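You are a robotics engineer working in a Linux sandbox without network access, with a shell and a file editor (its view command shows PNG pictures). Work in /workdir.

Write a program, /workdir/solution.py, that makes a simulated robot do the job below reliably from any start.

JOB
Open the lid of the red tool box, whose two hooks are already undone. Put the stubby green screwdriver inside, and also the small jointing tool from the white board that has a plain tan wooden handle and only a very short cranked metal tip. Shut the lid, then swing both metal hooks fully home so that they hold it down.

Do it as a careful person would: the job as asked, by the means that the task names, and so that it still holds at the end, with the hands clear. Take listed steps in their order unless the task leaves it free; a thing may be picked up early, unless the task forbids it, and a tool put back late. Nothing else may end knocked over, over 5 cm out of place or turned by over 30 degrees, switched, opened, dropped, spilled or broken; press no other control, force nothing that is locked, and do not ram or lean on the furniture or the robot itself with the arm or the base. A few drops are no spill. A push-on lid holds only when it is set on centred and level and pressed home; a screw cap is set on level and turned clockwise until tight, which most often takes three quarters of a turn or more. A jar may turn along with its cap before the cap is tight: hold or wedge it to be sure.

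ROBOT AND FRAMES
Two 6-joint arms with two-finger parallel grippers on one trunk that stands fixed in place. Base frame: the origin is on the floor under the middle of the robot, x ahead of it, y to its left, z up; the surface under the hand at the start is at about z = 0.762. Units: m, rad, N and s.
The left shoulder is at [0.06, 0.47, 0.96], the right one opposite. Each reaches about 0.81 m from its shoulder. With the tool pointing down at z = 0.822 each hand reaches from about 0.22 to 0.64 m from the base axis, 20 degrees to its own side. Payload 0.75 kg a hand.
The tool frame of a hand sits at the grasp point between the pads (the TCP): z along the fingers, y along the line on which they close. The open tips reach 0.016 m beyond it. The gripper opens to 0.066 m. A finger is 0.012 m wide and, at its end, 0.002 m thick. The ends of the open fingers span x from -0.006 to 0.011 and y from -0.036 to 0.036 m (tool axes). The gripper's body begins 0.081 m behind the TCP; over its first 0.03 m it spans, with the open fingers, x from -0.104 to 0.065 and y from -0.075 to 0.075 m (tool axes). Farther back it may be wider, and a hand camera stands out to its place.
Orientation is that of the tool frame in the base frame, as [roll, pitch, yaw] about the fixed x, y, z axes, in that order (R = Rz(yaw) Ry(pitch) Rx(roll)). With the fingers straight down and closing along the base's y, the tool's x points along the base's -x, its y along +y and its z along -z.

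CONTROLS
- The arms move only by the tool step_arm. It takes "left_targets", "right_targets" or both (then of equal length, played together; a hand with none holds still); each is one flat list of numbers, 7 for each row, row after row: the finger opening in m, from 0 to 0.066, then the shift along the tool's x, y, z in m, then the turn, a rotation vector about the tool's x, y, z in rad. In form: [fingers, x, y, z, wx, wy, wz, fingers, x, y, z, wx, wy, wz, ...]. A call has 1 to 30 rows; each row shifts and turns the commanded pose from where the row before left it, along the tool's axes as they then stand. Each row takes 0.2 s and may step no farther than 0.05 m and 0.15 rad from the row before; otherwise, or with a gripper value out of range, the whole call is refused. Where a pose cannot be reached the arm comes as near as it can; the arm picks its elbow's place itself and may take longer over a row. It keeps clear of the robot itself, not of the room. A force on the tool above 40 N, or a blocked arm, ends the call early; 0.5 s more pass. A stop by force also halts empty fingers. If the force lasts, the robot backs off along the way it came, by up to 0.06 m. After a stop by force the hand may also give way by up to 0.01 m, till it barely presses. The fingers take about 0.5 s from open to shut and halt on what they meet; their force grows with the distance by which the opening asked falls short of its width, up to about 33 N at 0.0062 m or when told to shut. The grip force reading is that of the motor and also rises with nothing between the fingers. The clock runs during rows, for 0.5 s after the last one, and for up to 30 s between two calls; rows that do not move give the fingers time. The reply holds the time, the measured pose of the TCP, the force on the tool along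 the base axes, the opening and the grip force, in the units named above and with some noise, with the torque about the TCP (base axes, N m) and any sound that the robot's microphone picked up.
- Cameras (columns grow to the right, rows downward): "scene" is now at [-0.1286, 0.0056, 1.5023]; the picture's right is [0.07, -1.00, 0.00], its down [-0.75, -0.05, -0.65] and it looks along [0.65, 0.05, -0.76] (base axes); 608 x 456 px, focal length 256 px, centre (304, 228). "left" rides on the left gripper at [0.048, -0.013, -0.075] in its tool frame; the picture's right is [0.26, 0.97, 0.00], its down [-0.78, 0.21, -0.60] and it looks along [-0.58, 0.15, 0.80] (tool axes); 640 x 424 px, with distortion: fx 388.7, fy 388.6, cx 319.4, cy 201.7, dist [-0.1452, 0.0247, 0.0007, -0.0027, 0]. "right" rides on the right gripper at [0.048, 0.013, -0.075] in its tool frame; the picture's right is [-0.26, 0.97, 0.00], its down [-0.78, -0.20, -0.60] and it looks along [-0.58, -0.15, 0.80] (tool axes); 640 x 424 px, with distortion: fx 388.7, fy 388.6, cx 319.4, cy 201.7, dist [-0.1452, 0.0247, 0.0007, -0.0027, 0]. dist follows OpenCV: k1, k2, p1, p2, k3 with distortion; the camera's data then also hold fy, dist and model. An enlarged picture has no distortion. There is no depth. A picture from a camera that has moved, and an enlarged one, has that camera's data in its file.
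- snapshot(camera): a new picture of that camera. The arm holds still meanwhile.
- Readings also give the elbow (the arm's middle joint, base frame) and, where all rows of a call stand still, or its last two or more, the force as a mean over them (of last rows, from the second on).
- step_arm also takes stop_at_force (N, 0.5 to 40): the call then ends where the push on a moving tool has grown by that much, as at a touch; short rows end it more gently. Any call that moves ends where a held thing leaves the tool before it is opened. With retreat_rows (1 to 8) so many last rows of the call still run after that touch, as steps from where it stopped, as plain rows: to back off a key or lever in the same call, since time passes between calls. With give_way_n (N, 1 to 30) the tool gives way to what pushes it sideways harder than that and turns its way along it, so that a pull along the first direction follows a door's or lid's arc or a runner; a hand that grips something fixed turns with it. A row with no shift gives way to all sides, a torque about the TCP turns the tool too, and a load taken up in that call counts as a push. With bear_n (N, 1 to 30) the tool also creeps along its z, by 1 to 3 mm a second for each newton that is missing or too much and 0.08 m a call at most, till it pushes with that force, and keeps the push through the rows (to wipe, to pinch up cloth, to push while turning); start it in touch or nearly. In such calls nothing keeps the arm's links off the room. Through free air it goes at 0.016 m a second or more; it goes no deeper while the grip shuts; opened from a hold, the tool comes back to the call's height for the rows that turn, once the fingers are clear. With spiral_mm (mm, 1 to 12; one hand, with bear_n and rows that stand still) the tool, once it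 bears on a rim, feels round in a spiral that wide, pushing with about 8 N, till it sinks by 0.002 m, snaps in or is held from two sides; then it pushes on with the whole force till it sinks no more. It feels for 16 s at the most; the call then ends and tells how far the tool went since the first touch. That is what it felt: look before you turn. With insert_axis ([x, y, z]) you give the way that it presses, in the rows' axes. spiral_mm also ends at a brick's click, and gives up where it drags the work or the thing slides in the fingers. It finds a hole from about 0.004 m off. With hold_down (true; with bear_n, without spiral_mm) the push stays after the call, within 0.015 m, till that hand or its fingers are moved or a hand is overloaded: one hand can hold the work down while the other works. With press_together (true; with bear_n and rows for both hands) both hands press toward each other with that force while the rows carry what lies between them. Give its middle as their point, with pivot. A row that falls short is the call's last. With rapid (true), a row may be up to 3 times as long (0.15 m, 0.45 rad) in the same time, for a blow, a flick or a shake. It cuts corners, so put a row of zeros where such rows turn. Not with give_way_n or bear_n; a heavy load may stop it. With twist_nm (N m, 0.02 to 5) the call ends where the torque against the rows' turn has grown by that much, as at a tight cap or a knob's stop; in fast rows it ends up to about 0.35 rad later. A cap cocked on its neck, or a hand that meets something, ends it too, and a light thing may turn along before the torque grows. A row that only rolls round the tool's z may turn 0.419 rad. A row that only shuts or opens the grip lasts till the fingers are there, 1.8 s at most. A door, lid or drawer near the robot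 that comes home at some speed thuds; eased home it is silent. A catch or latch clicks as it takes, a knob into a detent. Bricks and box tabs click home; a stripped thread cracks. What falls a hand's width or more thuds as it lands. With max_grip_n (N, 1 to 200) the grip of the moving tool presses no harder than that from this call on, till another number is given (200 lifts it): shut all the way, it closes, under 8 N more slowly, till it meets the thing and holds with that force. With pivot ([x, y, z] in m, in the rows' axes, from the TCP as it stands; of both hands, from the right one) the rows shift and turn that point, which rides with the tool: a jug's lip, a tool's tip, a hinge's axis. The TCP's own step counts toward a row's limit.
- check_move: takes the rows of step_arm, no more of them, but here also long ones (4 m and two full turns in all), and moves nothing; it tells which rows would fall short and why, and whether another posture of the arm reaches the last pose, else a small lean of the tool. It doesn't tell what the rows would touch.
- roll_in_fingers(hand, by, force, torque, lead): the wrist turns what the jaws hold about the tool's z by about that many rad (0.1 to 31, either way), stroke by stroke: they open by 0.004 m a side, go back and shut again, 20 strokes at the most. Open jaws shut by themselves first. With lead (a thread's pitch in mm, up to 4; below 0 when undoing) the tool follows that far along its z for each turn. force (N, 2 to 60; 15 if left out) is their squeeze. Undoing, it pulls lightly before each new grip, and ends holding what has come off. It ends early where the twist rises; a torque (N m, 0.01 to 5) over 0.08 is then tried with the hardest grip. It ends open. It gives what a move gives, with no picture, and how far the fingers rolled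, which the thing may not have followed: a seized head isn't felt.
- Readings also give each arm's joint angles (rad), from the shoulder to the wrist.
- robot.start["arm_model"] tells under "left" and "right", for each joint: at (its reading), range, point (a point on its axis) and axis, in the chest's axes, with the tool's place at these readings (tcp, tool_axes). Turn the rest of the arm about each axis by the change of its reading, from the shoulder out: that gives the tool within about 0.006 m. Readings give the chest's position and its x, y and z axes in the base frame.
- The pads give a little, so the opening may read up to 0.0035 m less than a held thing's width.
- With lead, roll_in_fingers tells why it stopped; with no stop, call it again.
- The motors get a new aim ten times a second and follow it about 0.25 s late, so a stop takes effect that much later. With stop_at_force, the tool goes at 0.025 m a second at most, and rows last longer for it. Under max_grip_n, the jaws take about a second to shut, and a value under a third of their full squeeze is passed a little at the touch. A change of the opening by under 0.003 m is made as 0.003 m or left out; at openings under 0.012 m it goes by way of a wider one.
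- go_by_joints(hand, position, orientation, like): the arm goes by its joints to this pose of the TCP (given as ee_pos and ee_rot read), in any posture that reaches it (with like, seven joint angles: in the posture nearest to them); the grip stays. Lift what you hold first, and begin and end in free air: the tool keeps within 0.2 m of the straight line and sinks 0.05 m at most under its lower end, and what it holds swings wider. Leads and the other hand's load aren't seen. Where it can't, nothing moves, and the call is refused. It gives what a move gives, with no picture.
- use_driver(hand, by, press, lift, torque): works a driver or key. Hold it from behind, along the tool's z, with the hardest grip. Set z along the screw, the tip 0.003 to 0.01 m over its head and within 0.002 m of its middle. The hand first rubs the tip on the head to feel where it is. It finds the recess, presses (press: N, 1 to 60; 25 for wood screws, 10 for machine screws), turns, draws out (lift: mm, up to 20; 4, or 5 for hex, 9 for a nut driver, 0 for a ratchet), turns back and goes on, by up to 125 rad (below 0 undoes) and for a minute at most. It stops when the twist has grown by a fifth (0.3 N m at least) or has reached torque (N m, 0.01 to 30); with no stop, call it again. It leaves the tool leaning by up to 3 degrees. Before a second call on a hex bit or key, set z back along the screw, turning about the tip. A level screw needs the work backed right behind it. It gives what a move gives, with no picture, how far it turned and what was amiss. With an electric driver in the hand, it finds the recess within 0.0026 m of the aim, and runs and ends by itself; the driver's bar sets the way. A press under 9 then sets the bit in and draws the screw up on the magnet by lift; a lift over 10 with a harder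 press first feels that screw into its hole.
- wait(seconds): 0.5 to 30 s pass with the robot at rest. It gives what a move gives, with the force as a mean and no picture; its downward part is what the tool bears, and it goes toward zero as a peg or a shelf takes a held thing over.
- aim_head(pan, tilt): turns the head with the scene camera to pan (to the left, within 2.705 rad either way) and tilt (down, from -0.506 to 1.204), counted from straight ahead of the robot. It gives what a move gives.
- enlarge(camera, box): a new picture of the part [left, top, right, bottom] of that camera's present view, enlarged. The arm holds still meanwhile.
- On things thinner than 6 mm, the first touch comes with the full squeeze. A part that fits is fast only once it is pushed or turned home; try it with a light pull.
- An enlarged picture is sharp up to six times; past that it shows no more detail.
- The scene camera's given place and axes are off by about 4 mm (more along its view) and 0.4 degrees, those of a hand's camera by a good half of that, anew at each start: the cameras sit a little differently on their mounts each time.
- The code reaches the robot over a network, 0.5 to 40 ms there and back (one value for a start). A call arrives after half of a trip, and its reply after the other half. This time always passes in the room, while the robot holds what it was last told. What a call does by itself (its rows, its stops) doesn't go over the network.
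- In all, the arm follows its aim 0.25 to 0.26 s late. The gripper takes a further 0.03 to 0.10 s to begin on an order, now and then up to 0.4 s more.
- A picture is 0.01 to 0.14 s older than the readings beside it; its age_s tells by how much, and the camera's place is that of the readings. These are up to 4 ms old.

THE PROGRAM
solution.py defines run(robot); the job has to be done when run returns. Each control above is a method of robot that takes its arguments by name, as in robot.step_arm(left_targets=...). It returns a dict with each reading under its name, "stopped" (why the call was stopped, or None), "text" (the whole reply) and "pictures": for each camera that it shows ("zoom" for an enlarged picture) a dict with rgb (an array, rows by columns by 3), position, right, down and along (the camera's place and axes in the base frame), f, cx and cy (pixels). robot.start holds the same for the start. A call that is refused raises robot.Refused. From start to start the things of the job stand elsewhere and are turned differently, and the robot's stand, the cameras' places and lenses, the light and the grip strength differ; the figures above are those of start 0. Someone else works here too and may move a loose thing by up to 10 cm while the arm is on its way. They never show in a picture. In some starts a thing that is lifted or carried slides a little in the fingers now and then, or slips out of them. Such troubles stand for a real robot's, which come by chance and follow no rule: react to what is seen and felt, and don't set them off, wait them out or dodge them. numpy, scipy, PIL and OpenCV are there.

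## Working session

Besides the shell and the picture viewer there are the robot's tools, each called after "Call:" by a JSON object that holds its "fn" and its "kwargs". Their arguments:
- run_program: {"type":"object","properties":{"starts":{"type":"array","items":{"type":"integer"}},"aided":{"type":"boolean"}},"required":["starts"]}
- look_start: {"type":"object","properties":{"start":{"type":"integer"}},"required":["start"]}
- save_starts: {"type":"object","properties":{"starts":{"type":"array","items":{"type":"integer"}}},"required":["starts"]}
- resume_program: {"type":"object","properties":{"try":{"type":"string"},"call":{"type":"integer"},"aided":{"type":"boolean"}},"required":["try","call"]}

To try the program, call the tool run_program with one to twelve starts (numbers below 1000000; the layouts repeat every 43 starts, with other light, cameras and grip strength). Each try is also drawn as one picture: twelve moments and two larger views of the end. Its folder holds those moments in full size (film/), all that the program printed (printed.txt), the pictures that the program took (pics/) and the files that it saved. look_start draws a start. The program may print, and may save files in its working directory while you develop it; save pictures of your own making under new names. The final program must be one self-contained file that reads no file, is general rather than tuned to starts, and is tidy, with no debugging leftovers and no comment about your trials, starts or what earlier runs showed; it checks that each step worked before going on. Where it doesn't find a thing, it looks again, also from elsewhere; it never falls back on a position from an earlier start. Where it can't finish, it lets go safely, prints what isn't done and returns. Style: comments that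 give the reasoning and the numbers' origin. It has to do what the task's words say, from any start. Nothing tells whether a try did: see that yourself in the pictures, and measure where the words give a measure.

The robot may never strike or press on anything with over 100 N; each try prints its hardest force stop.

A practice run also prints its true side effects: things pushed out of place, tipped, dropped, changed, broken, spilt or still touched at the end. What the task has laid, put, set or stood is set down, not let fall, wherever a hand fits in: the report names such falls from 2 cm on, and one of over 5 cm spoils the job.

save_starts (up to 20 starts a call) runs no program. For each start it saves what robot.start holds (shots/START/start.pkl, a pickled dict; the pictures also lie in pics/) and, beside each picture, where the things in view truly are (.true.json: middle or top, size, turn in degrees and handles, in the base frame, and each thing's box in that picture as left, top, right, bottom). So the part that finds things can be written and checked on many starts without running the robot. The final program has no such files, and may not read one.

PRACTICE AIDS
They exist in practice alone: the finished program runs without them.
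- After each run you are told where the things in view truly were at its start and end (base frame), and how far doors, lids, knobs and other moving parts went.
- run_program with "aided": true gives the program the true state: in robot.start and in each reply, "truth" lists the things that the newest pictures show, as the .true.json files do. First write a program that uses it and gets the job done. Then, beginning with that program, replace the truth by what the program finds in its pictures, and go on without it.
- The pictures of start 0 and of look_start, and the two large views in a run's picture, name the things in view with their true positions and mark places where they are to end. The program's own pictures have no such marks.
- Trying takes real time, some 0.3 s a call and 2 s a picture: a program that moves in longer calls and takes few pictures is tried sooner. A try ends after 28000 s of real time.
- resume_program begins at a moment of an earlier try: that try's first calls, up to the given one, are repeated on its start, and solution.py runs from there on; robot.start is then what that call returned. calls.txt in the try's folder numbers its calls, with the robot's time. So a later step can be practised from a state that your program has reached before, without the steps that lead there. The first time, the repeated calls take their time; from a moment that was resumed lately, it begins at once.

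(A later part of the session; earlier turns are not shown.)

```bash
cd /workdir && cat src/b_plans.py
```

```text
# ---------------------------------------------------------------- ways to do each step
# Each planner lays out a family of hand paths and lets best_plan choose.  The small costs
# prefer upright, central holds where reach and clearance leave the choice.
FLIPS = (0, np.pi)
BAR_OPENING = 0.04                 # leaves 14 mm on either side of the handle's bar
RELAY = np.radians(27)             # lid angle at which a finger fits well under its edge


def plan_handle(box, room, first, last, sides):
    """Hold the lid's handle while the lid goes from one angle to another.

    The round bar rolls between the pads, so the hand need not turn as far as the lid does.
    The path: standing off, the swing, standing off.
    """
    lean, pitch0, pitch1, flip, along = grid(degrees(-50, 50, 10), degrees(-40, 40, 10),
                                             degrees(-30, 50, 10), FLIPS, (-0.025, 0, 0.025))
    along = along * (1 + 0.5 * (along * lean < -0.005))    # tips that lean inward miss the posts
    t = np.linspace(0, 1, 3 + int(abs(last - first) / 0.3))
    angles = first + t * (last - first)
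    pitch = pitch0[:, None] + t * (pitch1 - pitch0)[:, None]
    swing = (box @ lid_pose(angles) @ shift(BAR_Z * Z) @ slide(1, along)[:, None] @ turn(1, pitch)
             @ (turn(0, lean) @ DOWN @ turn(2, flip + np.pi / 2) @ slide(2, 0.002))[:, None])
    off = slide(2, -0.07)
    cost = 0.002 * np.abs(pitch1 - pitch0) + 0.002 * (pitch0 ** 2 + pitch1 ** 2 + lean ** 2)
    openings = [BAR_OPENING] * 2 + [2 * BAR_R] * (len(t) - 2) + [BAR_OPENING] * 2
    scenes = [room + box_solids(box, a, handle=False) for a in np.r_[first, angles, last]]
    return best_plan(chain(swing[:, 0] @ off, swing, swing[:, -1] @ off),
                     cost + 0.02 * np.abs(along), openings, scenes, sides)


def plan_fork(box, room, holder, side):
    """Carry the lid between RELAY and wide open with the open fingers astride its front wall.

    holder is the other arm, which has the lid's handle at the lower end of this swing.
    The path: standing off, the swing upward, standing off.  The swing's second pose is 12 mm
    higher than its first, where the lower finger just bears the lid.
    """
    lean, lag0, lag1, flip, along, deeper = grid(
        degrees(-50, 50, 10), degrees(-10, 30, 10), degrees(10, 50, 10), FLIPS,
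        (-0.165, -0.14, -0.075, -0.04, 0, 0.04, 0.075, 0.14, 0.165), (0, 0.012, 0.024))
    t = np.r_[0, 0.045, np.linspace(0, 1, 7)[1:]]
    angles = RELAY + t * (LID_OPEN - RELAY)
    lag = lag0[:, None] + t * (lag1 - lag0)[:, None]
    astride = (shift([HALF_W, 0, (RIM + LID_TOP) / 2]) @ slide(0, -np.outer(deeper, t))
               @ slide(1, along)[:, None] @ turn(1, lag + np.pi / 2)
               @ (turn(0, lean) @ DOWN @ turn(2, flip + np.pi / 2) @ slide(2, 0.02))[:, None])
    # Past upright the lid rests on the outer finger, which has to reach 15 mm over its edge.
    tips = place(astride[:, -1], [TIP + Y * OPEN / 2, TIP - Y * OPEN / 2]) - HINGE
    overlap = (np.hypot(HALF_W - HINGE[0], LID_TOP - RIM)
               - np.hypot(tips[..., 0], tips[..., 2]).max(1))
    cost = 0.002 * (lag0 ** 2 + lag1 ** 2 + lean ** 2) + 2 * np.maximum(0.015 - overlap, 0)
    swing, off = box @ lid_pose(angles) @ astride, slide(2, -0.07)
    scenes = [room + box_solids(box, a) for a in np.r_[RELAY, angles, LID_OPEN]]
    scenes[:3] = [solids + holder for solids in scenes[:3]]
    return best_plan(chain(swing[:, 0] @ off, swing, swing[:, -1] @ off), cost, [OPEN] * 10,
                     scenes, [side])


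def plan_lid(box, room):
    """Plans for the handle and, where one hand can't follow it all the way, for the fork."""
    alone = plan_handle(box, room, 0, LID_OPEN, (LEFT, RIGHT))
    options = [(merit(alone), alone, None)]
    for side in (LEFT, RIGHT) if merit(alone) < 0.008 else ():
        handle = plan_handle(box, room, 0, RELAY, [side])
        if handle:
            holder = arm_solids(side, joints(side, handle.path[-2])[0])
            fork = plan_fork(box, room, holder, -side)
            options.append((min(merit(handle), merit(fork)), handle, fork))
    return max(options, key=lambda option: option[0])


def plan_hook(box, room, end):
    """Push a hook's tab along its arc with one finger tip, from undone to home.

    The path: standing off, a finger's width outside the tab, the arc.  The solid tab is kept
    12 mm ahead of the tip throughout, so that no other part of the hand meets it much sooner.
    Behind the box there is too little room and reach for a grid, so a random search finds the
    hand's lean, tilt and roll and the tip's place on the tab, at both ends of the arc.
    """
    t = np.linspace(0, 1, 5)
    angles = (1 - t) * (HOOK_UNDONE + 0.25)
    hooks = box @ hook_pose(end, angles)
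    low, high = HOOK_PARTS[3] * [1, end, 1]
    fixed = room + box_solids(box, 0, hooks=False)
    scenes = [fixed + [block(box @ hook_pose(end, a), low, high, 1.5)]
              for a in np.r_[HOOK_UNDONE, np.minimum(angles - 0.23, HOOK_UNDONE)]]

    def lay_out(states, finger):
        lean, tilt, roll, proud, radius = (np.c_[1 - t, t] @ states).transpose(2, 0, 1)
        hand = turn(2, yaw_of(box)) @ turn(0, -end * lean) @ turn(1, tilt) @ DOWN @ turn(2, roll)
        tips = hooks @ shift(np.stack([proud, 0 * proud + high[1], radius], -1))
        arc = shift(tips[..., :3, 3]) @ hand @ shift(-TIP - finger * Y * OPEN / 2)
        # The tip pushes best with its end or its flat pad, so either should face along the arc.
        ahead = (-end * hooks[:, :3, 1:2] * hand[..., :3, :3]).sum(-2)
        facing = np.hypot(np.maximum(ahead[..., 2], 0), np.maximum(-finger * ahead[..., 1], 0))
        cost = (0.01 * (1 - facing) + 80 * (proud - 0.018) ** 2 + 80 * (radius - 0.053) ** 2
                + 0.0005 * lean ** 2).max(1) + 0.003 * np.ptp(states, axis=1).sum(1)
        return chain(arc[:, 0] @ slide(2, -0.06), arc), cost

    random, plans = np.random.default_rng(0), []
    for side, finger in itertools.product(NAME, (-1, 1)):
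        states = random.uniform([-0.5, -0.3, -np.pi, 0.018, 0.053], [1.5, 0.8, np.pi, 0.022, 0.056],
                                (1000, 1, 5)).repeat(2, 1)
        for spread in np.geomspace(1, 0.05, 8):
            paths, cost = lay_out(states, finger)
            worth = merits(side, paths, [OPEN] * 6, scenes) - cost
            best = np.argsort(-worth)[:12]
            if worth[best[0]] < -0.02 - 0.1 * spread:
                break
            steps = random.normal(size=(12, 15, 1, 5)) + 0.5 * random.normal(size=(12, 15, 2, 5))
            steps[:, 0] = 0
            states = np.concatenate(states[best, None] + spread * steps * [0.2, 0.1, 0.25, 0.002, 0.002])
        plans.append(Plan(worth[best[0]], side, OPEN, paths[best[0]]))
    return max(plans, key=merit)


def plan_picks(tool, pose, room, site=0):
    """Ways to take a lying tool by its handle, the best one for each lean of each hand.

    The finger tips go a few millimetres past the handle's axis, if possible at the site wished
    (-1 to 1 along the handle).  They open 11 mm a side: enough for the aim's error, and narrow
    enough for tools that lie beside.  Close to a wall they open less, so that the hand can lean
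    away from it without one finger digging into the ground.
    The path: standing off with the camera on the tool, above it, at it, lifted.
    """
    pose = on_bench(*pose[:2, 3], yaw_of(pose), pose[2, 3])
    under = block(pose, (-0.07, -0.07, -0.2), (0.07, 0.07, -tool.radius), 3)
    plans = []
    for gap, rolls, dips in ((0.011, degrees(-14, 14, 7), tool.radius - np.array([0.005, 0.008])),
                             (0.006, degrees(-32, 32, 8), [0.004])):
        skew, roll, along, dip = grid(degrees(-20, 20, 10), rolls,
                                      np.array([-0.5, -0.2, 0, 0.2, 0.5]) * tool.half, dips)
        for side, pitch, flip in itertools.product(NAME, degrees(-60, 60, 10), FLIPS):
            hold = (pose @ slide(0, along) @ turn(2, skew) @ turn(0, roll) @ slide(2, -dip)
                    @ turn(1, pitch) @ DOWN @ turn(2, flip) @ shift(-TIP))
            over = slide(2, 0.04) @ hold
            cost = (0.004 * pitch ** 2 + 0.015 * roll ** 2 + 0.03 * skew ** 2 + max(dips) - dip
                    + 0.1 * np.abs(along - site * tool.half) * (1 + 2 * abs(site)) + (0.011 - gap))
            paths = chain(over @ shift([0.02, 0, -0.05]), over, hold, slide(2, 0.07) @ hold)
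            plans += best_plans(paths, cost, [2 * (tool.radius + gap)] * 4, [room + [under]] * 4,
                                [side])
        if max(map(merit, plans), default=-1) > 0.005:
            break
    return sorted(plans, key=merit, reverse=True)


def grasp_of(pose, hand):
    """The hand's pose in the tool's frame, once the closing pads have squared the tool up."""
    held = inv(pose) @ hand
    skew = np.arctan(-held[0, 1] / held[1, 1])
    along = place(held, [TIP])[0, 0]
    return slide(0, along) @ turn(2, -skew) @ slide(0, -along) @ held


def plan_put(tool, grasp, box, room, side):
    """Lay a tool on the floor of the open box; grasp is the hand's pose in the tool's frame.

    The path runs from the floor up to above the rim.
    """
    # Where the hand can't lean as it did at the pick, the tool is set down on one end, with
    # its middle at most 2 cm higher than it will lie.
    slants = np.array([0, -0.5, 0.5, -1, 1]) * 0.024 / (tool.half + 0.016)
    x, y, yaw, slant, roll, aslant = grid(
        np.linspace(-0.04, 0.04, 5), np.linspace(-0.14, 0.14, 11), degrees(0, 345, 15),
        slants, degrees(-12, 12, 12), (0, 0.6))
    rest = lying(tool, np.array([0, 0, 0, 0, grasp[2, 2] > 0]))
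    closing = (rest @ grasp)[:3, 1]        # roll counts from where this line is level
    laid = turn(2, yaw) @ turn(1, slant) @ turn(0, roll - np.arctan(closing[2] / closing[1])) @ rest
    balls = tool_balls(tool, np.eye(4))
    height = WALL + 0.002 - (place(laid, balls[:, :3])[..., 2] - balls[:, 3]).min(1)
    down = box @ shift(np.c_[x, y, height]) @ laid @ grasp
    way = Z - aslant[:, None] * down[:, :3, 2] * [1, 1, 0]
    cost = 0.3 * (height - WALL - 0.002 - tool.radius) + 0.01 * (slant ** 2 + roll ** 2)
    solids = [slab(TABLE, 3)] + room + box_solids(box, LID_OPEN)
    return best_plan(chain(*(shift(up * way) @ down for up in (0, 0.05, 0.1, 0.15))),
                     cost + 0.002 * aslant + 0.005 * np.abs(y), [2 * tool.radius + 0.018] * 4,
                     [solids] * 4, [side], tool_balls(tool, inv(grasp)))


def plan_stow(tool, pose, box, room, site=0, enough=0.012):
    """The merit of the best pick that also lets the hand lay the tool in the box, and that pick.

    What a pick would lack even with no box there is not counted against the box's place.
    """
    excused = 0.012 - min(max(map(merit, plan_picks(tool, pose, room, site)), default=0), 0.012)
    best, failed = (-1, None), []
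    for pick in plan_picks(tool, pose, room + box_solids(box, LID_OPEN), site):
        if best[0] >= min(pick.merit + excused, enough):
            break
        if any(pick.side == other.side and apart(pick.path[2], other.path[2])[1] < 0.4
               for other in failed):
            continue
        put = plan_put(tool, grasp_of(pose, pick.path[2]), box, room, pick.side)
        if put:
            best = max(best, (min(pick.merit + excused, put.merit), pick), key=lambda b: b[0])
        else:
            failed.append(pick)
    return best


def plan_slide(first, last, room):
    """Slide the open box from one pose to another, with a hand pinching each of its end walls.

    Returns a plan for each end, or None.  The path: standing off, the way, standing off.
    """
    boxes = np.array([between(first, last, t) for t in np.linspace(0, 1, 5)])
    gaps = clearance(place(boxes, OUTLINE), 0, room)
    if gaps.min() < min(gaps[0] - 0.001, 0.01):
        return [None]
    scenes = [room + box_solids(box, LID_OPEN) for box in (first, *boxes, last)]
    across, pitch, lean, flip = grid(np.linspace(-0.06, 0.06, 7), degrees(-50, 50, 10),
                                     degrees(-24, 24, 8), FLIPS)
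    cost = 0.002 * pitch ** 2 + 0.03 * lean ** 2 + 0.02 * np.abs(across)
    plans = []
    for end in ENDS:
        hand = (shift([0, end * (HALF_L - WALL / 2), RIM - 0.02]) @ slide(0, across)
                @ turn(0, lean) @ turn(1, pitch) @ DOWN @ turn(2, flip) @ shift(-TIP))
        way = boxes @ hand[:, None]
        off = way @ slide(2, -0.07)
        plans.append(best_plan(chain(off[:, 0], way, off[:, -1]), cost, [BAR_OPENING] * 7, scenes,
                               [LEFT if end * first[1, 1] > 0 else RIGHT]))
    return plans


def plan_view(target, distance, wish, side, mount, near, solids):
    """Put a hand's camera so that it sees the target, if possible along the direction wished.

    mount is the camera's pose on the hand; near are joint angles not to stray far from.
    """
    heading, tilt, roll, farther = grid(degrees(0, 340, 20), degrees(5, 65, 10),
                                        degrees(0, 340, 20), (1, 1.25))
    camera = (shift(target) @ turn(2, heading) @ turn(1, np.pi - tilt) @ turn(2, roll)
              @ slide(2, -distance * farther))
    sight = camera[:, :3, 2]
    hand = camera @ turn(0, 0.15) @ inv(mount)     # low in the picture the fingers are wider apart
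    cost = (0.05 * (1 - sight @ unit(wish)) + 0.01 * (farther - 1)
            + 0.001 * ((joints(side, hand)[0] - near) ** 2).sum(1))
    cost += hidden(np.asarray(target) + 0.02 * Z, camera[:, :3, 3], solids) * 0.05
    padded = [(into, half + 0.015, weight) for into, half, weight in solids]
    return best_plan(hand[:, None], cost, [OPEN], [padded], [side])


def plan_travel(side, start, goal, opening, solids, load=None):
    """Joint angles along a short free way between two postures, or None.

    The straight way competes with random detours over two corners, mostly upward.  A way keeps
    25 mm clear, less near an end that is itself closer to something.  A load is carried low and
    not beyond its way's ends, where the bench may end too.
    """
    def tips(q):
        return tool_pose(side, q)[..., :3, 3]

    def free(ways):
        far = np.linalg.norm(tips(ways)[..., None, :] - ends, axis=-1)
        wanted = np.minimum((gaps - 0.002 + 0.15 * far).min(-1), 0.025)
        return (clearance(*arm_balls(side, ways, opening, load), solids) > wanted).all(-1)

    ends = tips([start, goal])
    gaps = clearance(*arm_balls(side, [start, goal], opening, load), solids)
    random, count = np.random.default_rng(0), 2000
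    shares = np.c_[random.choice([0, 0.3], count), random.choice([0.7, 1], count)][..., None]
    detours = random.normal([0, -0.5, 0.1, 0, 0, 0], [0.4, 0.4, 0.5, 0.5, 0.4, 0.3], (count, 2, 6))
    corners = start + shares * (goal - start) + np.linspace(0, 1, count)[:, None, None] * detours
    same, spare = joints(side, tool_pose(side, corners))
    usable = (spare.min(1) > 0) & (np.abs(same - corners).max((1, 2)) < 1e-4)
    usable[0] = True
    corners = np.array([[start, *pair, goal] for pair in corners[usable]])
    ways = interp1d(range(4), corners, axis=1)(np.linspace(0, 3, 145))
    coarse = ways[:, ::8]
    track = tips(coarse)
    cost = (np.linalg.norm(np.diff(track, axis=1), axis=2).sum(1)
            + 0.2 * np.linalg.norm(np.diff(corners, axis=1), axis=2).sum(1))
    if load is not None:
        cost += np.abs(track - np.clip(track, ends.min(0), ends.max(0))).max(1) @ [3, 10, 3]
    for batch in np.array_split(np.argsort(cost), 1 + len(cost) // 20):
        for way in ways[batch[free(coarse[batch])]]:
            if free(way):
                return way
    return None
```

```bash
cd /workdir && cat src/d_arm.py src/e_things.py
```

```text
# ---------------------------------------------------------------- moving the arms
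FAST, SLOW = 0.028, 0.008          # metres a row: through free air, and near or at things


class Halted(Trouble):
    """The robot ended a move early."""


class Arm:
    """One arm, moved in true joint angles.

    A soft joint with friction comes to rest short of its command, and lower.  So the command
    leads the wanted angle by that much, on whichever side the joint last moved to.
    """

    def __init__(self, side, estimate, start):
        self.side, self.name, self.estimate = side, NAME[side], estimate
        self.opening, self.load = OPEN, None
        self.pulling = np.zeros(6)         # -1 to 1: where in its play each joint's command lies
        self.read(start)
        self.planned = self.motors         # what the present command should give in free air
        self.mount = inv(self.pose) @ Picture(start["pictures"][self.name], side, None).given

    def read(self, reply):
        T = shift(reply[self.name + "_ee_pos"])
        T[:3, :3] = Rotation.from_euler("xyz", reply[self.name + "_ee_rot"]).as_matrix()
        self.motors = joints(self.side, T)[0]
        self.width = reply[self.name + "_grip_width"]

    @property
    def q(self):
        return self.motors + self.estimate.offsets(self.side)

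    @property
    def pose(self):
        return tool_pose(self.side, self.q)

    @property
    def aim(self):
        return tool_pose(self.side, self.planned + self.estimate.offsets(self.side))

    def command(self):
        """The commanded pose.  Play and sag were measured on free moves in many postures."""
        heading = turn(2, -self.side * self.planned[0]) @ shift(-shoulder(self.side))
        lever = np.dot([1 / 2, 1 / 3, 1 / 6], [(heading @ T)[0, 3]      # of the arm's weight
                                                for T in links(self.side, self.planned)])
        play = np.array([0.0033, 0.010 + 0.026 * abs(lever), 0.0075, 0.0032, 0.0044, 0.0033])
        sag = np.array([0, 0.068 * lever, 0.0055, 0, 0, 0])
        return tool_pose(self.side, self.planned + play * self.pulling - sag)

    def rows(self, way):
        """Rows for step_arm that lead through these motor angles."""
        rows = []
        for motors in way:
            before = self.command()
            turned = np.clip((motors - self.planned) / 0.001, -0.7, 0.7)
            self.pulling, self.planned = np.clip(self.pulling + turned, -1, 1), motors
            rows += [self.opening, *twist(inv(before) @ self.command())]
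        return [float(value) for value in rows]

    def along(self, poses):
        """True joint angles along straight lines from where the hand is meant to be."""
        poses = [self.aim, *np.reshape(poses, (-1, 4, 4))]
        line = [between(a, b, t) for a, b in zip(poses, poses[1:]) for t in np.linspace(0, 1, 6)]
        return joints(self.side, np.array(line))[0]


class Arms(dict):
    """Both arms by side, and the moves that they make alone or together."""

    def __init__(self, robot, estimate):
        super().__init__({side: Arm(side, estimate, robot.start) for side in NAME})
        self.robot = robot

    def call(self, rows, **options):
        try:
            reply = self.robot.step_arm(**{NAME[side] + "_targets": rows[side] for side in rows},
                                        **options)
        except self.robot.Refused as refusal:
            raise Trouble(f"a move was refused: {refusal}") from refusal
        for arm in self.values():
            arm.read(reply)
        if reply["stopped"]:
            for side in rows:
                self[side].planned, self[side].pulling = self[side].motors, np.zeros(6)
            raise Halted(str(reply["stopped"]))

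    def play(self, ways, pace, pressing=False, ease=0, **options):
        """Moves arms along their true joint angles, in step, at about this pace.

        Afterward a hand's lag is taken to last, so that the next move makes up for it, unless
        the hand is pressing on something.  The last bit, as long as ease, goes at a quarter pace.
        """
        ways = {side: np.r_[[self[side].planned], way - self[side].estimate.offsets(side)]
                for side, way in ways.items()}
        effort = 0
        for side, way in ways.items():
            poses = tool_pose(side, way)
            steps = np.array([apart(a, b) for a, b in zip(poses, poses[1:])])
            effort = np.maximum(effort, np.c_[steps, np.abs(np.diff(way, axis=0))].dot(
                np.diag([1] + [0.25] * 7)).max(1))
        done = np.r_[0, np.cumsum(effort + 1e-9)]
        done += 3 * np.maximum(done - max(done[-1] - ease, 0), 0)
        marks = np.linspace(0, done[-1], max(4, 2 + int(done[-1] / pace)))[1:]
        for part in np.array_split(marks, 1 + len(marks) // 30):
            self.call({side: self[side].rows(interp1d(done, way, axis=0)(part))
                       for side, way in ways.items()}, **options)
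        for side in () if pressing else ways:
            self[side].planned = self[side].motors

    def move(self, side, poses, pace=SLOW, pressing=False, ease=0):
        self.play({side: self[side].along(poses)}, pace, pressing, ease)

    def follow(self, side, path, pace=SLOW, ease=0):
        """Goes along a path from where the hand has got to on it."""
        nearest = np.linalg.norm(path[:, :3, 3] - self[side].pose[:3, 3], axis=1).argmin()
        self.move(side, path[min(nearest + 1, len(path) - 1):], pace, ease=ease)

    def settle(self, side, pose, within=0.002):
        """Goes to a pose nearby, and corrects what is left.  Returns the distance left."""
        for _ in range(3):
            self.move(side, pose)
            left = apart(self[side].pose, pose)[0]
            if left < within or left > 0.012:      # that far off, something is in the way
                break
        return left

    def lower(self, side, poses, pace=SLOW):
        """Goes down along poses.  A hand that comes to rest on something sooner eases off there."""
        arm, pose = self[side], poses[-1]
        self.move(side, poses, pace, pressing=True, ease=0.008)
        short = arm.pose[2, 3] - pose[2, 3]
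        note("lower", ((arm.pose[:3, 3] - pose[:3, 3]) * 1000).round(1))
        if short > 0.003:
            self.move(side, slide(2, short) @ pose)
        elif apart(arm.pose, pose)[0] > 0.002:
            arm.planned = arm.motors
            self.move(side, pose)

    def clamp(self):
        """Lets the shut hands creep toward each other, for 2 s, onto what stands between them.

        Dragging the box takes about 5 N a hand, so 10 N hold it by friction.
        """
        self.call({side: [0] * 7 * 10 for side in self}, bear_n=10, press_together=True)
        for arm in self.values():
            arm.planned = arm.motors

    def carry(self, moves):
        """Takes what is clamped through these rigid moves.

        The hands keep their distance: in motion the joints' friction would swamp the force.
        """
        self.play({side: arm.along(moves @ arm.aim) for side, arm in self.items()}, SLOW / 2,
                  pressing=True)

    def unclamp(self):
        """First takes back the lead that dragged the box, else the hands would spring on with it."""
        leftward = unit((self[LEFT].pose - self[RIGHT].pose)[:3, 3] * [1, 1, 0])
        ahead = np.cross(leftward, Z)
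        ways = {}
        for side, arm in self.items():
            eased = shift(ahead * ((arm.pose - arm.aim)[:3, 3] @ ahead)) @ arm.aim
            off = shift(-0.022 * side * leftward) @ eased
            ways[side] = arm.along([eased, off, shift(0.04 * Z) @ off])
        self.play(ways, SLOW)

    def grip(self, side, opening, force=200):
        self[side].opening = opening
        self.call({side: [opening, 0, 0, 0, 0, 0, 0]}, max_grip_n=force)
        return self[side].width

    def open(self, side, opening):
        if self[side].opening != opening:
            self.grip(side, opening)


# ---------------------------------------------------------------- the other things on the bench
def search_tin(picture, around=None):
    """The best match for the tin's outline, as (score, place): anywhere, or around a place."""
    a = degrees(0, 350, 10)
    rim = np.c_[TIN_R * np.cos(a), TIN_R * np.sin(a), 0 * a + TIN_TOP]
    if around is None:
        x, y = grid(np.arange(0.26, 0.62, 0.007), np.arange(-0.55, 0.55, 0.007))
    else:
        x, y = grid(*(middle + np.linspace(-0.015, 0.015, 21) for middle in around))
    feet = np.c_[x, y, 0 * x][:, None]
    across = TIN_R * unit(np.cross(feet - picture.eye, Z))
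    heights = np.outer(np.linspace(TABLE + 0.02, TIN_TOP - 0.02, 9), Z)
    flanks = np.concatenate([feet + across + heights, feet - across + heights], 1)
    maps = picture.edge_maps(2 if around is None else 1)
    score = (picture.edge_strength(maps, feet + rim, unit(np.cross(Z, rim))).mean(1)
             + picture.edge_strength(maps, flanks, Z).mean(1)) / 2
    return score.max(), feet[score.argmax(), 0, :2]


def bench_edge(picture, solids):
    """The x of the bench's near edge: the farthest long line across it, else the robot's deck."""
    maps = picture.edge_maps(1)
    y = np.arange(-0.4, 0.7, 0.005)
    for x in np.arange(0.36, 0.22, -0.003):
        points = np.c_[0 * y + x, y, 0 * y + TABLE]
        points = points[(clearance(points[:, None], 0.05, solids) > 0) & picture.shows(points)]
        if len(points) > 20 and np.median(picture.edge_strength(maps, points, Y)) > 0.55:
            break
    return x


# The parts of a tool's likeness.  There are two flanks, up to three bands of skin and up to two
# pieces of metal.  BEYOND is where the metal would go on if it were a longer tool's.
BEYOND, BUTT, FLANK, SKIN, METAL = 0, 1, 2, 4, 7


def tool_rings(tool):
    """A tool as rings: centre, axis, radius, the normal's share along and across, and the part."""
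    rings = []
    for a, b in zip(np.array(tool.outline), np.array(tool.outline[1:])):
        way, count = unit(b - a), int(np.ceil(np.linalg.norm(b - a) / (0.15 * tool.half)))
        rings += [(x, 0, 0, *X, r, -way[1], way[0], BUTT if x < -0.85 * tool.half else FLANK)
                  for x, r in a + np.outer(np.arange(count) + 0.5, b - a) / count]
    pieces = list(enumerate(zip(np.array(tool.metal), np.array(tool.metal[1:])), METAL))
    for part, (a, b) in pieces + [(BEYOND, pieces[-1][1])]:
        rings += [(*(a + t * (b - a)), 0, *unit(b - a), 0, METAL_R, 0, 1, part)
                  for t in ((1.2, 1.35, 1.5) if part == BEYOND else np.linspace(0.2, 0.92, 5))]
    return np.hsplit(np.array(rings), [3, 6, 7, 8, 9])


def likeness(parts):
    """One score, 0 to 1, from those of the parts (first axis).  The weakest count most."""
    parts[BEYOND] = 1 - parts[BEYOND]
    return (np.maximum(parts, 0.01) ** -2).mean(0) ** -0.5


class ToolSearch:
    """Looks for a tool in a picture, within a radius of a point and at that point's height.

    The picture is redrawn as from above, a millimetre to the pixel.  Slopes are those of the
    brightness's logarithm, so that they are alike in light and in shade.
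    """
    PIXEL = 0.001

    def __init__(self, picture, tool, middle, radius):
        self.tool, self.middle, self.radius = tool, middle, radius
        self.top = picture.from_above(middle, radius + 2 * tool.half + 0.06, self.PIXEL)
        tone = cv2.GaussianBlur(np.log(np.float32(self.top.rgb) + 15), (0, 0), 0.7)
        gx, gy = (cv2.Sobel(tone, -1, *d) / 8 for d in ((1, 0), (0, 1)))
        xx, xy, yy = ((a * b).mean(2) for a, b in ((gx, gx), (gx, gy), (gy, gy)))
        ways = np.float32([(np.cos(a), np.sin(a)) for a in degrees(0, 165, 15)])
        slopes = [np.sqrt(np.abs(xx * c * c + 2 * xy * c * s + yy * s * s)) for c, s in ways]
        edges = []
        for k, way in enumerate(ways):     # an edge is steeper than what lies beside it
            beside = sum(cv2.warpAffine(slopes[k], np.c_[np.eye(2), step * way], xx.shape[::-1])
                         for step in (-2.5, 2.5))
            sharp = np.maximum(slopes[k] - slopes[k - 6] - 0.45 * beside, 0)
            edges.append(sharp / (sharp + 0.015))
        if tool is SCREWDRIVER:
            # Green ends and a grey middle.  The lamps are blue and orange, so green is told
            # against the mean of red and blue.  Amid the box's paint the light itself may be red.
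            red, green, blue = np.moveaxis(cv2.blur(tone, (3, 3)), 2, 0)
            cast = np.clip(1.5 * cv2.blur(red - green, (60, 60)) - 0.4, 0, 0.5)
            ends, waist = (np.minimum(green - (r + blue) / 2 - 0.08, green - r + 0.15) / 0.12
                            for r in (red - cast, red))
            skin = [np.clip(ends, 0, 1), np.clip(1 - waist, 0, 1)]
        else:
            # Shaded across, as it is round, and plain along, where the others are speckled.
            soft = [cv2.blur(slope, (5, 5)) for slope in slopes]
            skin = [soft[k] / (soft[k] + 0.01) / (1 + (soft[k - 6] / 0.012) ** 2) for k in range(12)]
        # What speaks for the tool at each pixel, with edges allowed to lie 1 or 2 pixels off.
        # What isn't in sight counts about as much as a chance match.
        self.maps = {}
        for slack in (1, 2):
            disc = cv2.getStructuringElement(cv2.MORPH_ELLIPSE, (2 * slack + 1,) * 2)
            maps = [cv2.blur(cv2.dilate(edge, disc), (3, 3)) for edge in edges] + skin
            self.maps[slack] = np.where(self.top.free > 0.99, maps, np.float32(0.3))

    def probes(self, states):
        """Where each state is looked up, as (map, row, column), and each part's weights."""
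        tool, top, poses = self.tool, self.top, lying(self.tool, states)
        centre, axis, radius, along, across, part = tool_rings(tool)
        sight = unit(centre - place(inv(poses), [top.eye]))
        ahead = (sight * axis).sum(-1, keepdims=True)
        away = unit(sight - ahead * axis)
        side = np.cross(axis, away)
        # The outline lies where the surface's normal is square to the line of sight.
        cos = np.clip(-along * ahead / (across * np.sqrt(1 - ahead ** 2)), -1, 1)
        radials = [cos * away + s * np.sqrt(1 - cos ** 2) * side for s in (-1, 1)]
        points = [centre + radius * radial for radial in radials]
        ways = [np.cross(along * axis + across * radial, sight) for radial in radials]
        parts = [part[:, 0], part[:, 0] + (part[:, 0] == FLANK)]
        body = (radius[:, 0] > 0.7 * tool.radius) & (np.abs(centre[:, 0]) < 0.045)
        band = np.digitize(centre[body, 0], (-0.019, 0.015)) * (tool is SCREWDRIVER)
        for s in (-0.55, 0, 0.55):
            points.append((centre + radius * (s * side - np.sqrt(1 - s * s) * away))[:, body])
            ways.append(0 * points[-1] + X)
            parts.append(SKIN + band)
        uv, normal = top.normals(place(poses, np.hstack(points)),
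                                 np.hstack(ways) @ np.swapaxes(poses[:, :3, :3], 1, 2))
        layers, skin = direction_bins(normal), np.s_[:, 2 * len(centre):]
        layers[skin] = 12 + (np.tile(band % 2, 3) if tool is SCREWDRIVER else layers[skin])
        u, v = np.moveaxis(np.clip(np.rint(uv).astype(int), 0, len(top.rgb) - 1), -1, 0)
        weights = np.hstack(parts) == np.unique(np.hstack(parts))[:, None]
        return (layers, v, u), np.float32(weights / weights.sum(1, keepdims=True))

    def matches(self, yaws, overs, count=1):
        """The best few matches as (score, state), the best first.  Tries every third pixel."""
        yaw, over = grid(yaws, overs)
        states = np.c_[np.tile(self.middle, (len(yaw), 1)), yaw, over]
        probes, weights = self.probes(states)
        n, found = int(self.radius / self.PIXEL), []
        for state, *own in zip(states, *probes):
            values = [self.maps[2][k, v - n:v + n:3, u - n:u + n:3] for k, v, u in zip(*own)]
            scores = likeness(np.tensordot(weights, values, 1))
            v, u = np.unravel_index(scores.argmax(), scores.shape)
            found.append((scores.max(), state + self.PIXEL * np.r_[3 * u - n, n - 3 * v, 0, 0, 0]))
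        best = []
        for _, state in best_first(found):
            if all(np.linalg.norm((state - other) * [1, 1, 1, 0.05, 1]) > 0.02 for other in best):
                best.append(state)
        return best_first(self.refine(state) for state in best[:count])

    def refine(self, state):
        """Improves a match by a random search that narrows in rounds."""
        random = np.random.default_rng(0)
        states = state[None]
        for slack, spread in ((2, 1), (2, 0.6), (1, 0.4), (1, 0.2)):
            steps = spread * random.normal(size=(150, 5)) * [0.002, 0.002, 0, 0.04, 0]
            states = np.r_[states, np.resize(states, steps.shape) + steps]
            probes, weights = self.probes(states)
            scores = likeness(weights @ self.maps[slack][probes].T)
            states = states[np.argsort(-scores)[:10]]
        return scores.max(), states[0]
```

```bash
cd /workdir && sed -n 1,340p src/f_job.py
```

```text
# ---------------------------------------------------------------- the job
SLIDE, LID = "slide", "lid"        # a piece of work is named by these, a tool or a hook's end
Held = namedtuple("Held", "tool side grasp way_back opening")
# A tool in full sight scores over SURE; other tools, edges and shadows seldom reach LIKELY.
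LIKELY, SURE = 0.46, 0.52


class Unseen(Trouble):
    """No camera can be brought to a place."""


def holds(tool, width):
    """Whether the fingers stand as they do on a tool's handle, which tapers."""
    return -0.009 < width - 2 * tool.radius < 0.006


def nearest_first(places, point):
    return sorted(places, key=lambda entry: np.linalg.norm(entry[0][:2] - point[:2]))


class Job:
    def __init__(self, robot):
        self.robot = robot
        self.estimate = Estimate()
        self.arms = Arms(robot, self.estimate)
        self.overview = Picture(robot.start["pictures"]["scene"], HEAD, None)
        self.home = None                   # where the box belongs
        self.last_seen = None              # where it stood, unless the hands have slid it since
        self.tin = self.edge = None
        self.calibrated = False
        self.lid = 0
        self.places = {}                   # of the tools outside the box, as last seen
        self.lost = {}                     # where those were last whose place isn't known
        self.misses = dict.fromkeys(TOOLS, 0)
        self.stowed = {}                   # of those laid in it, in its frame
        self.held = None
        self.pushes = dict.fromkeys(ENDS, 0)
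        self.hooked = set()
        self.setbacks = 0                  # tries that have failed since the last step that worked
        self.way_out = []                  # the moves that take the hands safely off their work

    @property
    def box(self):
        return self.estimate.box

    # ------------------------------------------------------------ what is in the way
    def room(self, weight=1, but=None, margin=0):
        """The solids beside the box.  The weight is for when a hand is to come close to them."""
        tin = [] if self.tin is None else tin_solids(self.tin, weight, margin)
        tools = [tool_solid(tool, pose) for tool, pose in self.places.items() if tool is not but]
        return BODY + tin + tools + [slab(TABLE, weight)]

    def room_for(self, tool, box):
        """What a hand that stows a tool has to mind."""
        return self.room(3, tool) + [tool_solid(t, box @ pose) for t, pose in self.stowed.items()]

    def obstacles(self, side):
        """All that a travelling arm keeps off.  The clutter on the board is under 70 mm high."""
        box = [] if self.home is None else box_solids(self.box, self.lid)
        return self.room() + [slab(TABLE + 0.07)] + box + arm_solids(-side, self.arms[-side].q)

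    # ------------------------------------------------------------ getting about
    def travel(self, side, pose):
        arm = self.arms[side]
        way = plan_travel(side, arm.q, joints(side, pose)[0], arm.opening, self.obstacles(side),
                          arm.load)
        if way is None:
            raise Trouble(f"the {arm.name} arm finds no free way")
        self.arms.play({side: way}, FAST)

    def park(self, *sides):
        """Takes hands up and aside, out of the scene camera's sight of the bench."""
        for side in sides or NAME:
            rest = shift([0.28, -0.55 * side, 1.16]) @ DOWN
            if apart(self.arms[side].pose, rest)[0] > 0.05:
                self.travel(side, rest)

    def approach(self, side, path, opening):
        """Goes to the first pose of a path at the box and looks.  Returns the path, corrected."""
        before = self.box
        self.arms.open(side, opening)
        self.travel(side, path[0])
        self.check_box(self.look(side))
        if apart(before, self.box)[0] > 0.015:
            raise Trouble("the box has been moved")
        return self.box @ inv(before) @ path

    def letting_go(self, side, opening, path):
        return [partial(self.arms.open, side, opening),
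                partial(self.arms.follow, side, path, 2 * SLOW)]

    def leave(self, way_out=None):
        """Takes the hands off their work.  If that is interrupted, a further call goes on."""
        self.way_out = way_out or self.way_out
        while self.way_out:
            self.way_out[0]()
            del self.way_out[0]

    # ------------------------------------------------------------ looking
    def develop(self, data, camera):
        picture = Picture(data, camera, self.arms[camera].motors if camera else None)
        picture.pose = self.estimate.camera(picture)
        balls = [arm_balls(side, arm.q, arm.width, arm.load) for side, arm in self.arms.items()]
        picture.mask(*(np.concatenate(part) for part in zip(*balls)))
        return picture

    def look(self, side):
        return self.develop(self.robot.snapshot(camera=NAME[side])["pictures"][NAME[side]], side)

    def zoom(self, point, radius):
        """The scene camera's enlarged picture of what lies within this radius of a point."""
        size = np.array(self.overview.rgb.shape[1::-1])
        half = radius * self.overview.focal[0] / np.linalg.norm(point - self.overview.eye)
        half = np.minimum(half * size / size[1], size / 2)
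        middle = np.clip(self.overview.pixels(np.asarray(point)), half, size - half)
        frame = [int(round(value)) for value in np.r_[middle - half, middle + half]]
        return self.develop(self.robot.enlarge(camera="scene", box=frame)["pictures"]["zoom"], HEAD)

    def view(self, side, target, distance, wish=-Z, near=None):
        """Takes a hand's camera to see a point, and looks."""
        arm = self.arms[side]
        plan = plan_view(target, distance, wish, side, arm.mount, arm.q if near is None else near,
                         self.obstacles(side))
        if not plan:
            raise Unseen(f"the {arm.name} camera can't be brought to look")
        self.arms.open(side, OPEN)
        self.travel(side, plan.path[0])
        return self.look(side)

    def side_for(self, point):
        """The arm on a point's side; the other one makes way."""
        side = LEFT if point[1] > 0 else RIGHT
        self.park(-side)
        return side

    def learn(self, picture):
        tin = [] if self.tin is None else tin_solids(self.tin)
        return self.estimate.learn(picture, self.lid, BODY[:1] + tin)

    def check_box(self, picture):
        """Refines the box's pose from a hand's picture, or else from the scene camera's."""
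        if not self.learn(picture) and not self.learn(self.zoom(self.box[:3, 3] + 0.1 * Z, 0.27)):
            raise Trouble("the box is not where it was")

    def survey(self):
        """Finds out where the box and the tin stand, and whether the box is open."""
        self.park()
        self.find_box()
        self.find_tin()
        if self.home is None:
            self.find_front()
            self.home = self.box
        elif self.last_seen is not None and apart(self.last_seen, self.box)[0] > 0.025:
            self.home = self.box @ inv(self.last_seen) @ self.home     # someone else has moved it
        self.last_seen = self.box

    def find_box(self):
        if self.home is not None:
            picture = self.zoom(self.box[:3, 3] + 0.1 * Z, 0.29)
            self.lid = lid_seen(picture, self.box)
            self.estimate.loosen_box(0.004)
            if self.learn(picture):
                return
        picture = self.zoom([0.42, 0, TABLE + 0.1], 0.4)
        _, x, y, yaw, self.lid = max((*search_box(picture, angle), angle)
                                     for angle in ((0,) if self.home is None else (0, LID_OPEN)))
        before = self.box
        if self.home is not None and not self.lid and np.cos(yaw - yaw_of(before)) < 0:
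            yaw += np.pi
        self.estimate.set_box(on_bench(x, y, yaw), 0.01)
        if not self.learn(picture):
            self.estimate.set_box(before, 0.01)
            raise Trouble("the tool box is not to be seen")

    def find_front(self):
        """Turns the box's frame so that its x points to the side with the hooks."""
        self.estimate.x[2] += np.pi * (self.box[0, 0] > 0)
        picture = self.zoom(place(self.box, [[HALF_W, 0, 0.1]])[0], 0.17)
        self.learn(picture)
        scores = [hook_scores(picture, self.box, end) for end in ENDS]
        note("front", [(float(s.max().round(2)), float(np.median(s).round(2)), int(s.argmax() - 10)) for s in scores])
        self.estimate.x[2] -= np.pi * (np.mean([s.max() - np.median(s) for s in scores]) < 0.12)

    def find_tin(self):
        """Finds the tin, the one tall thing beside the box, and the bench's near edge."""
        picture = self.zoom([0.42, 0.1, TABLE + 0.1], 0.4)
        score, tin = search_tin(picture, search_tin(picture)[1])
        if self.tin is None or score > 0.7:        # else the open lid hides it
            self.tin = tin
        self.edge = self.edge or bench_edge(picture, box_solids(self.box, self.lid) + tin_solids(tin))
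        note("tin", score, tin, self.edge)

    def calibrate(self):
        """Shows the box to each hand's camera from two postures, to learn that arm's offsets."""
        for side in NAME:
            middle = self.box[:3, 3] + 0.1 * Z
            inward = unit((middle - shoulder(side)) * [1, 1, 0])
            for wish in (0.7 * inward - Z, 0.5 * np.cross(inward, Z) * side - 0.2 * inward - Z):
                self.check_box(self.view(side, middle - 0.04 * inward, 0.33, wish))
            self.park(side)
        self.calibrated = True

    # ------------------------------------------------------------ the lid
    def take_handle(self, side, path):
        path = self.approach(side, path, BAR_OPENING)
        self.way_out[:0] = self.letting_go(side, BAR_OPENING, path[1::-1])
        self.arms.move(side, between(path[0], path[1], 0.6))
        self.arms.settle(side, path[1])
        if not 0.005 < self.arms.grip(side, 0, 20) < 0.017:
            raise Trouble("the fingers missed the lid's handle")
        return path

    def lowering(self, side, path):
        """The moves that ease the lid home by its handle and let go; path begins where it is held."""
        return [partial(self.arms.follow, side, path[:-1], ease=0.025),
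                *self.letting_go(side, BAR_OPENING, path[-2:])]

    def raising(self, side, swing):
        """The moves that carry the lid to wide open on the forked fingers and draw them off."""
        return [partial(self.arms.follow, side, swing[2:-1], ease=0.015),
                partial(self.arms.follow, side, swing[-2:], 2 * SLOW)]

    def lid_plans(self):
        """Plans for the handle and the fork, with their paths in the box's frame."""
        ease, *plans = plan_lid(self.box, self.room())
        if ease < -0.5:
            raise Trouble("the lid is out of reach")
        return [plan and plan._replace(path=inv(self.box) @ plan.path) for plan in plans]

    def open_lid(self):
        handle, fork = self.lid_plans()
        path = self.take_handle(handle.side, self.box @ handle.path)
        self.way_out = self.lowering(handle.side, path[-2::-1])
        self.arms.move(handle.side, path[2:-1], ease=0 if fork else 0.015)
        self.estimate.loosen_box(0.002)
        way_out = self.letting_go(handle.side, BAR_OPENING, path[-2:])
        if fork:
            self.lid = RELAY
            self.arms.settle(handle.side, path[-2], 0.003)
            swing = self.approach(fork.side, self.box @ fork.path, OPEN)
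            self.way_out[:0] = self.letting_go(fork.side, OPEN, swing[2::-1])
            self.arms.move(fork.side, between(swing[0], swing[1], 0.4))
            self.arms.move(fork.side, swing[1:3])
            way_out += [partial(self.park, handle.side), *self.raising(fork.side, swing)]
        self.leave(way_out)
        self.lid = LID_OPEN

    def shut_lid(self):
        handle, fork = self.lid_plans()
        way_out = []
        if fork:
            swing = self.approach(fork.side, self.box @ fork.path[::-1], OPEN)[::-1]
            self.way_out = self.raising(fork.side, swing)
            self.arms.move(fork.side, between(swing[-1], swing[-2], 0.4))
            self.arms.move(fork.side, swing[-2:1:-1])
            self.arms.settle(fork.side, swing[2], 0.003)
            self.lid = RELAY
            self.estimate.loosen_box(0.002)
            way_out = [partial(self.arms.follow, fork.side, swing[2::-1]),
                       partial(self.park, fork.side)]
        path = self.take_handle(handle.side, self.box @ handle.path[::-1])
        self.leave(way_out + self.lowering(handle.side, path[1:]))
        self.lid = 0

    # ------------------------------------------------------------ the tools
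    def sweep(self, tool):
        """Pictures of all places where a tool may lie, each with a middle and a radius to search.

        The scene camera comes first.  Then the hands look, beginning where the tool was last, or
        else where the box hides the board from the scene camera.
        """
        low = (TABLE + BOARD_TOP) / 2 + tool.radius
        on_tin = np.r_[self.tin, TIN_TOP + tool.radius]
        sight = self.box[:3, 3] + LID_TOP * Z - self.overview.eye
        hint = self.lost.get(tool, self.overview.eye + sight * (low - self.overview.eye[2]) / sight[2])
        tiles = [(np.array([0.52, y, low]), 0.28) for y in (-0.4, 0, 0.4)]
        spots = [(point, 0.17) for point in
                 np.array(grid((0.31, 0.49, 0.67), np.linspace(-0.6, 0.6, 7), [low])).T]
        inside = place(self.box, [(0, y, WALL + tool.radius) for y in (-0.1, 0.1)])
        spots += [(point, 0.12) for point in inside if self.lid]
        self.park()
        for middle, radius in [(on_tin, TIN_R)] * (tool is SCREWDRIVER) + nearest_first(tiles, hint):
            yield self.zoom(middle, radius + 0.04), middle, radius
        for middle, radius in nearest_first(spots + [(on_tin, TIN_R)], hint):
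            with suppress(Unseen):
                yield self.view(self.side_for(middle), middle, 0.36), middle, radius

    def find(self, tool):
        """A tool's pose, or None.  A likely match is checked at once, doubtful ones at the end."""
        doubtful = []
        for picture, middle, radius in self.sweep(tool):
            search = ToolSearch(picture, tool, middle, radius)
            for score, state in search.matches(degrees(0, 355, 5), tool.overs, 3):
                note("  match", picture.camera, round(float(score), 2), state)
                if score > LIKELY:
                    score, pose = self.confirm(tool, picture.eye, state)
                    if score > SURE:
                        return pose
                doubtful.append((score, picture.eye, state))
        checked = best_first(self.confirm(tool, *match[1:]) for match in best_first(doubtful)[:4])
        return checked[0][1] if checked and checked[0][0] > LIKELY else None

    def confirm(self, tool, eye, state):
        """Looks at a match from another side.  Returns its score and its pose.

        The two lines of sight cross at the tool, which tells what it lies on.
        """
        first = unit(state[:3] - eye)
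        aside = unit(first * [1, 1, 0] + 1e-6)
        try:
            picture = self.view(self.side_for(state[:3]), state[:3], 0.26, -Z - 0.5 * aside)
        except Unseen:
            return 0, None
        search = ToolSearch(picture, tool, state[:3], 0.04)
        score, state = search.matches(state[3] + degrees(-20, 20, 5), tool.overs, 2)[0]
        second = unit(state[:3] - picture.eye)
        reach = np.linalg.lstsq(np.c_[second, -first], eye - picture.eye, rcond=None)[0][0]
        # The crossing errs by a few millimetres, mostly upward, and tells little where the lines
        # are nearly parallel.
        height = picture.eye[2] + reach * second[2] if first @ second < 0.96 else state[2]
        state[:3] += second * (self.rest_height(tool, state, height) - state[2]) / second[2]
        note("  confirm", round(float(score), 2), state, round(height, 4), np.degrees(np.arccos(first @ second)).round())
        return score, lying(tool, state)

    def rest_height(self, tool, point, height):
        """The height of a tool's axis: on the level that fits a measured height, if one does."""
        ground = TABLE + WALL * self.in_box(point)
        levels = np.array([ground, BOARD_TOP, TIN_TOP]) + tool.radius
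        level = levels[levels < height + 0.006].max(initial=levels[0])
        return level if height - level < 0.012 else height - 0.004

    def in_box(self, point):
        x, y, z = place(inv(self.box), [point[:3]])[0]
        return abs(x) < HALF_W and abs(y) < HALF_L and z < RIM / 2

    def spot(self, tool, picture, least):
        """Corrects a tool's place from a hand's picture, where it should score at least so much."""
        self.learn(picture)
```

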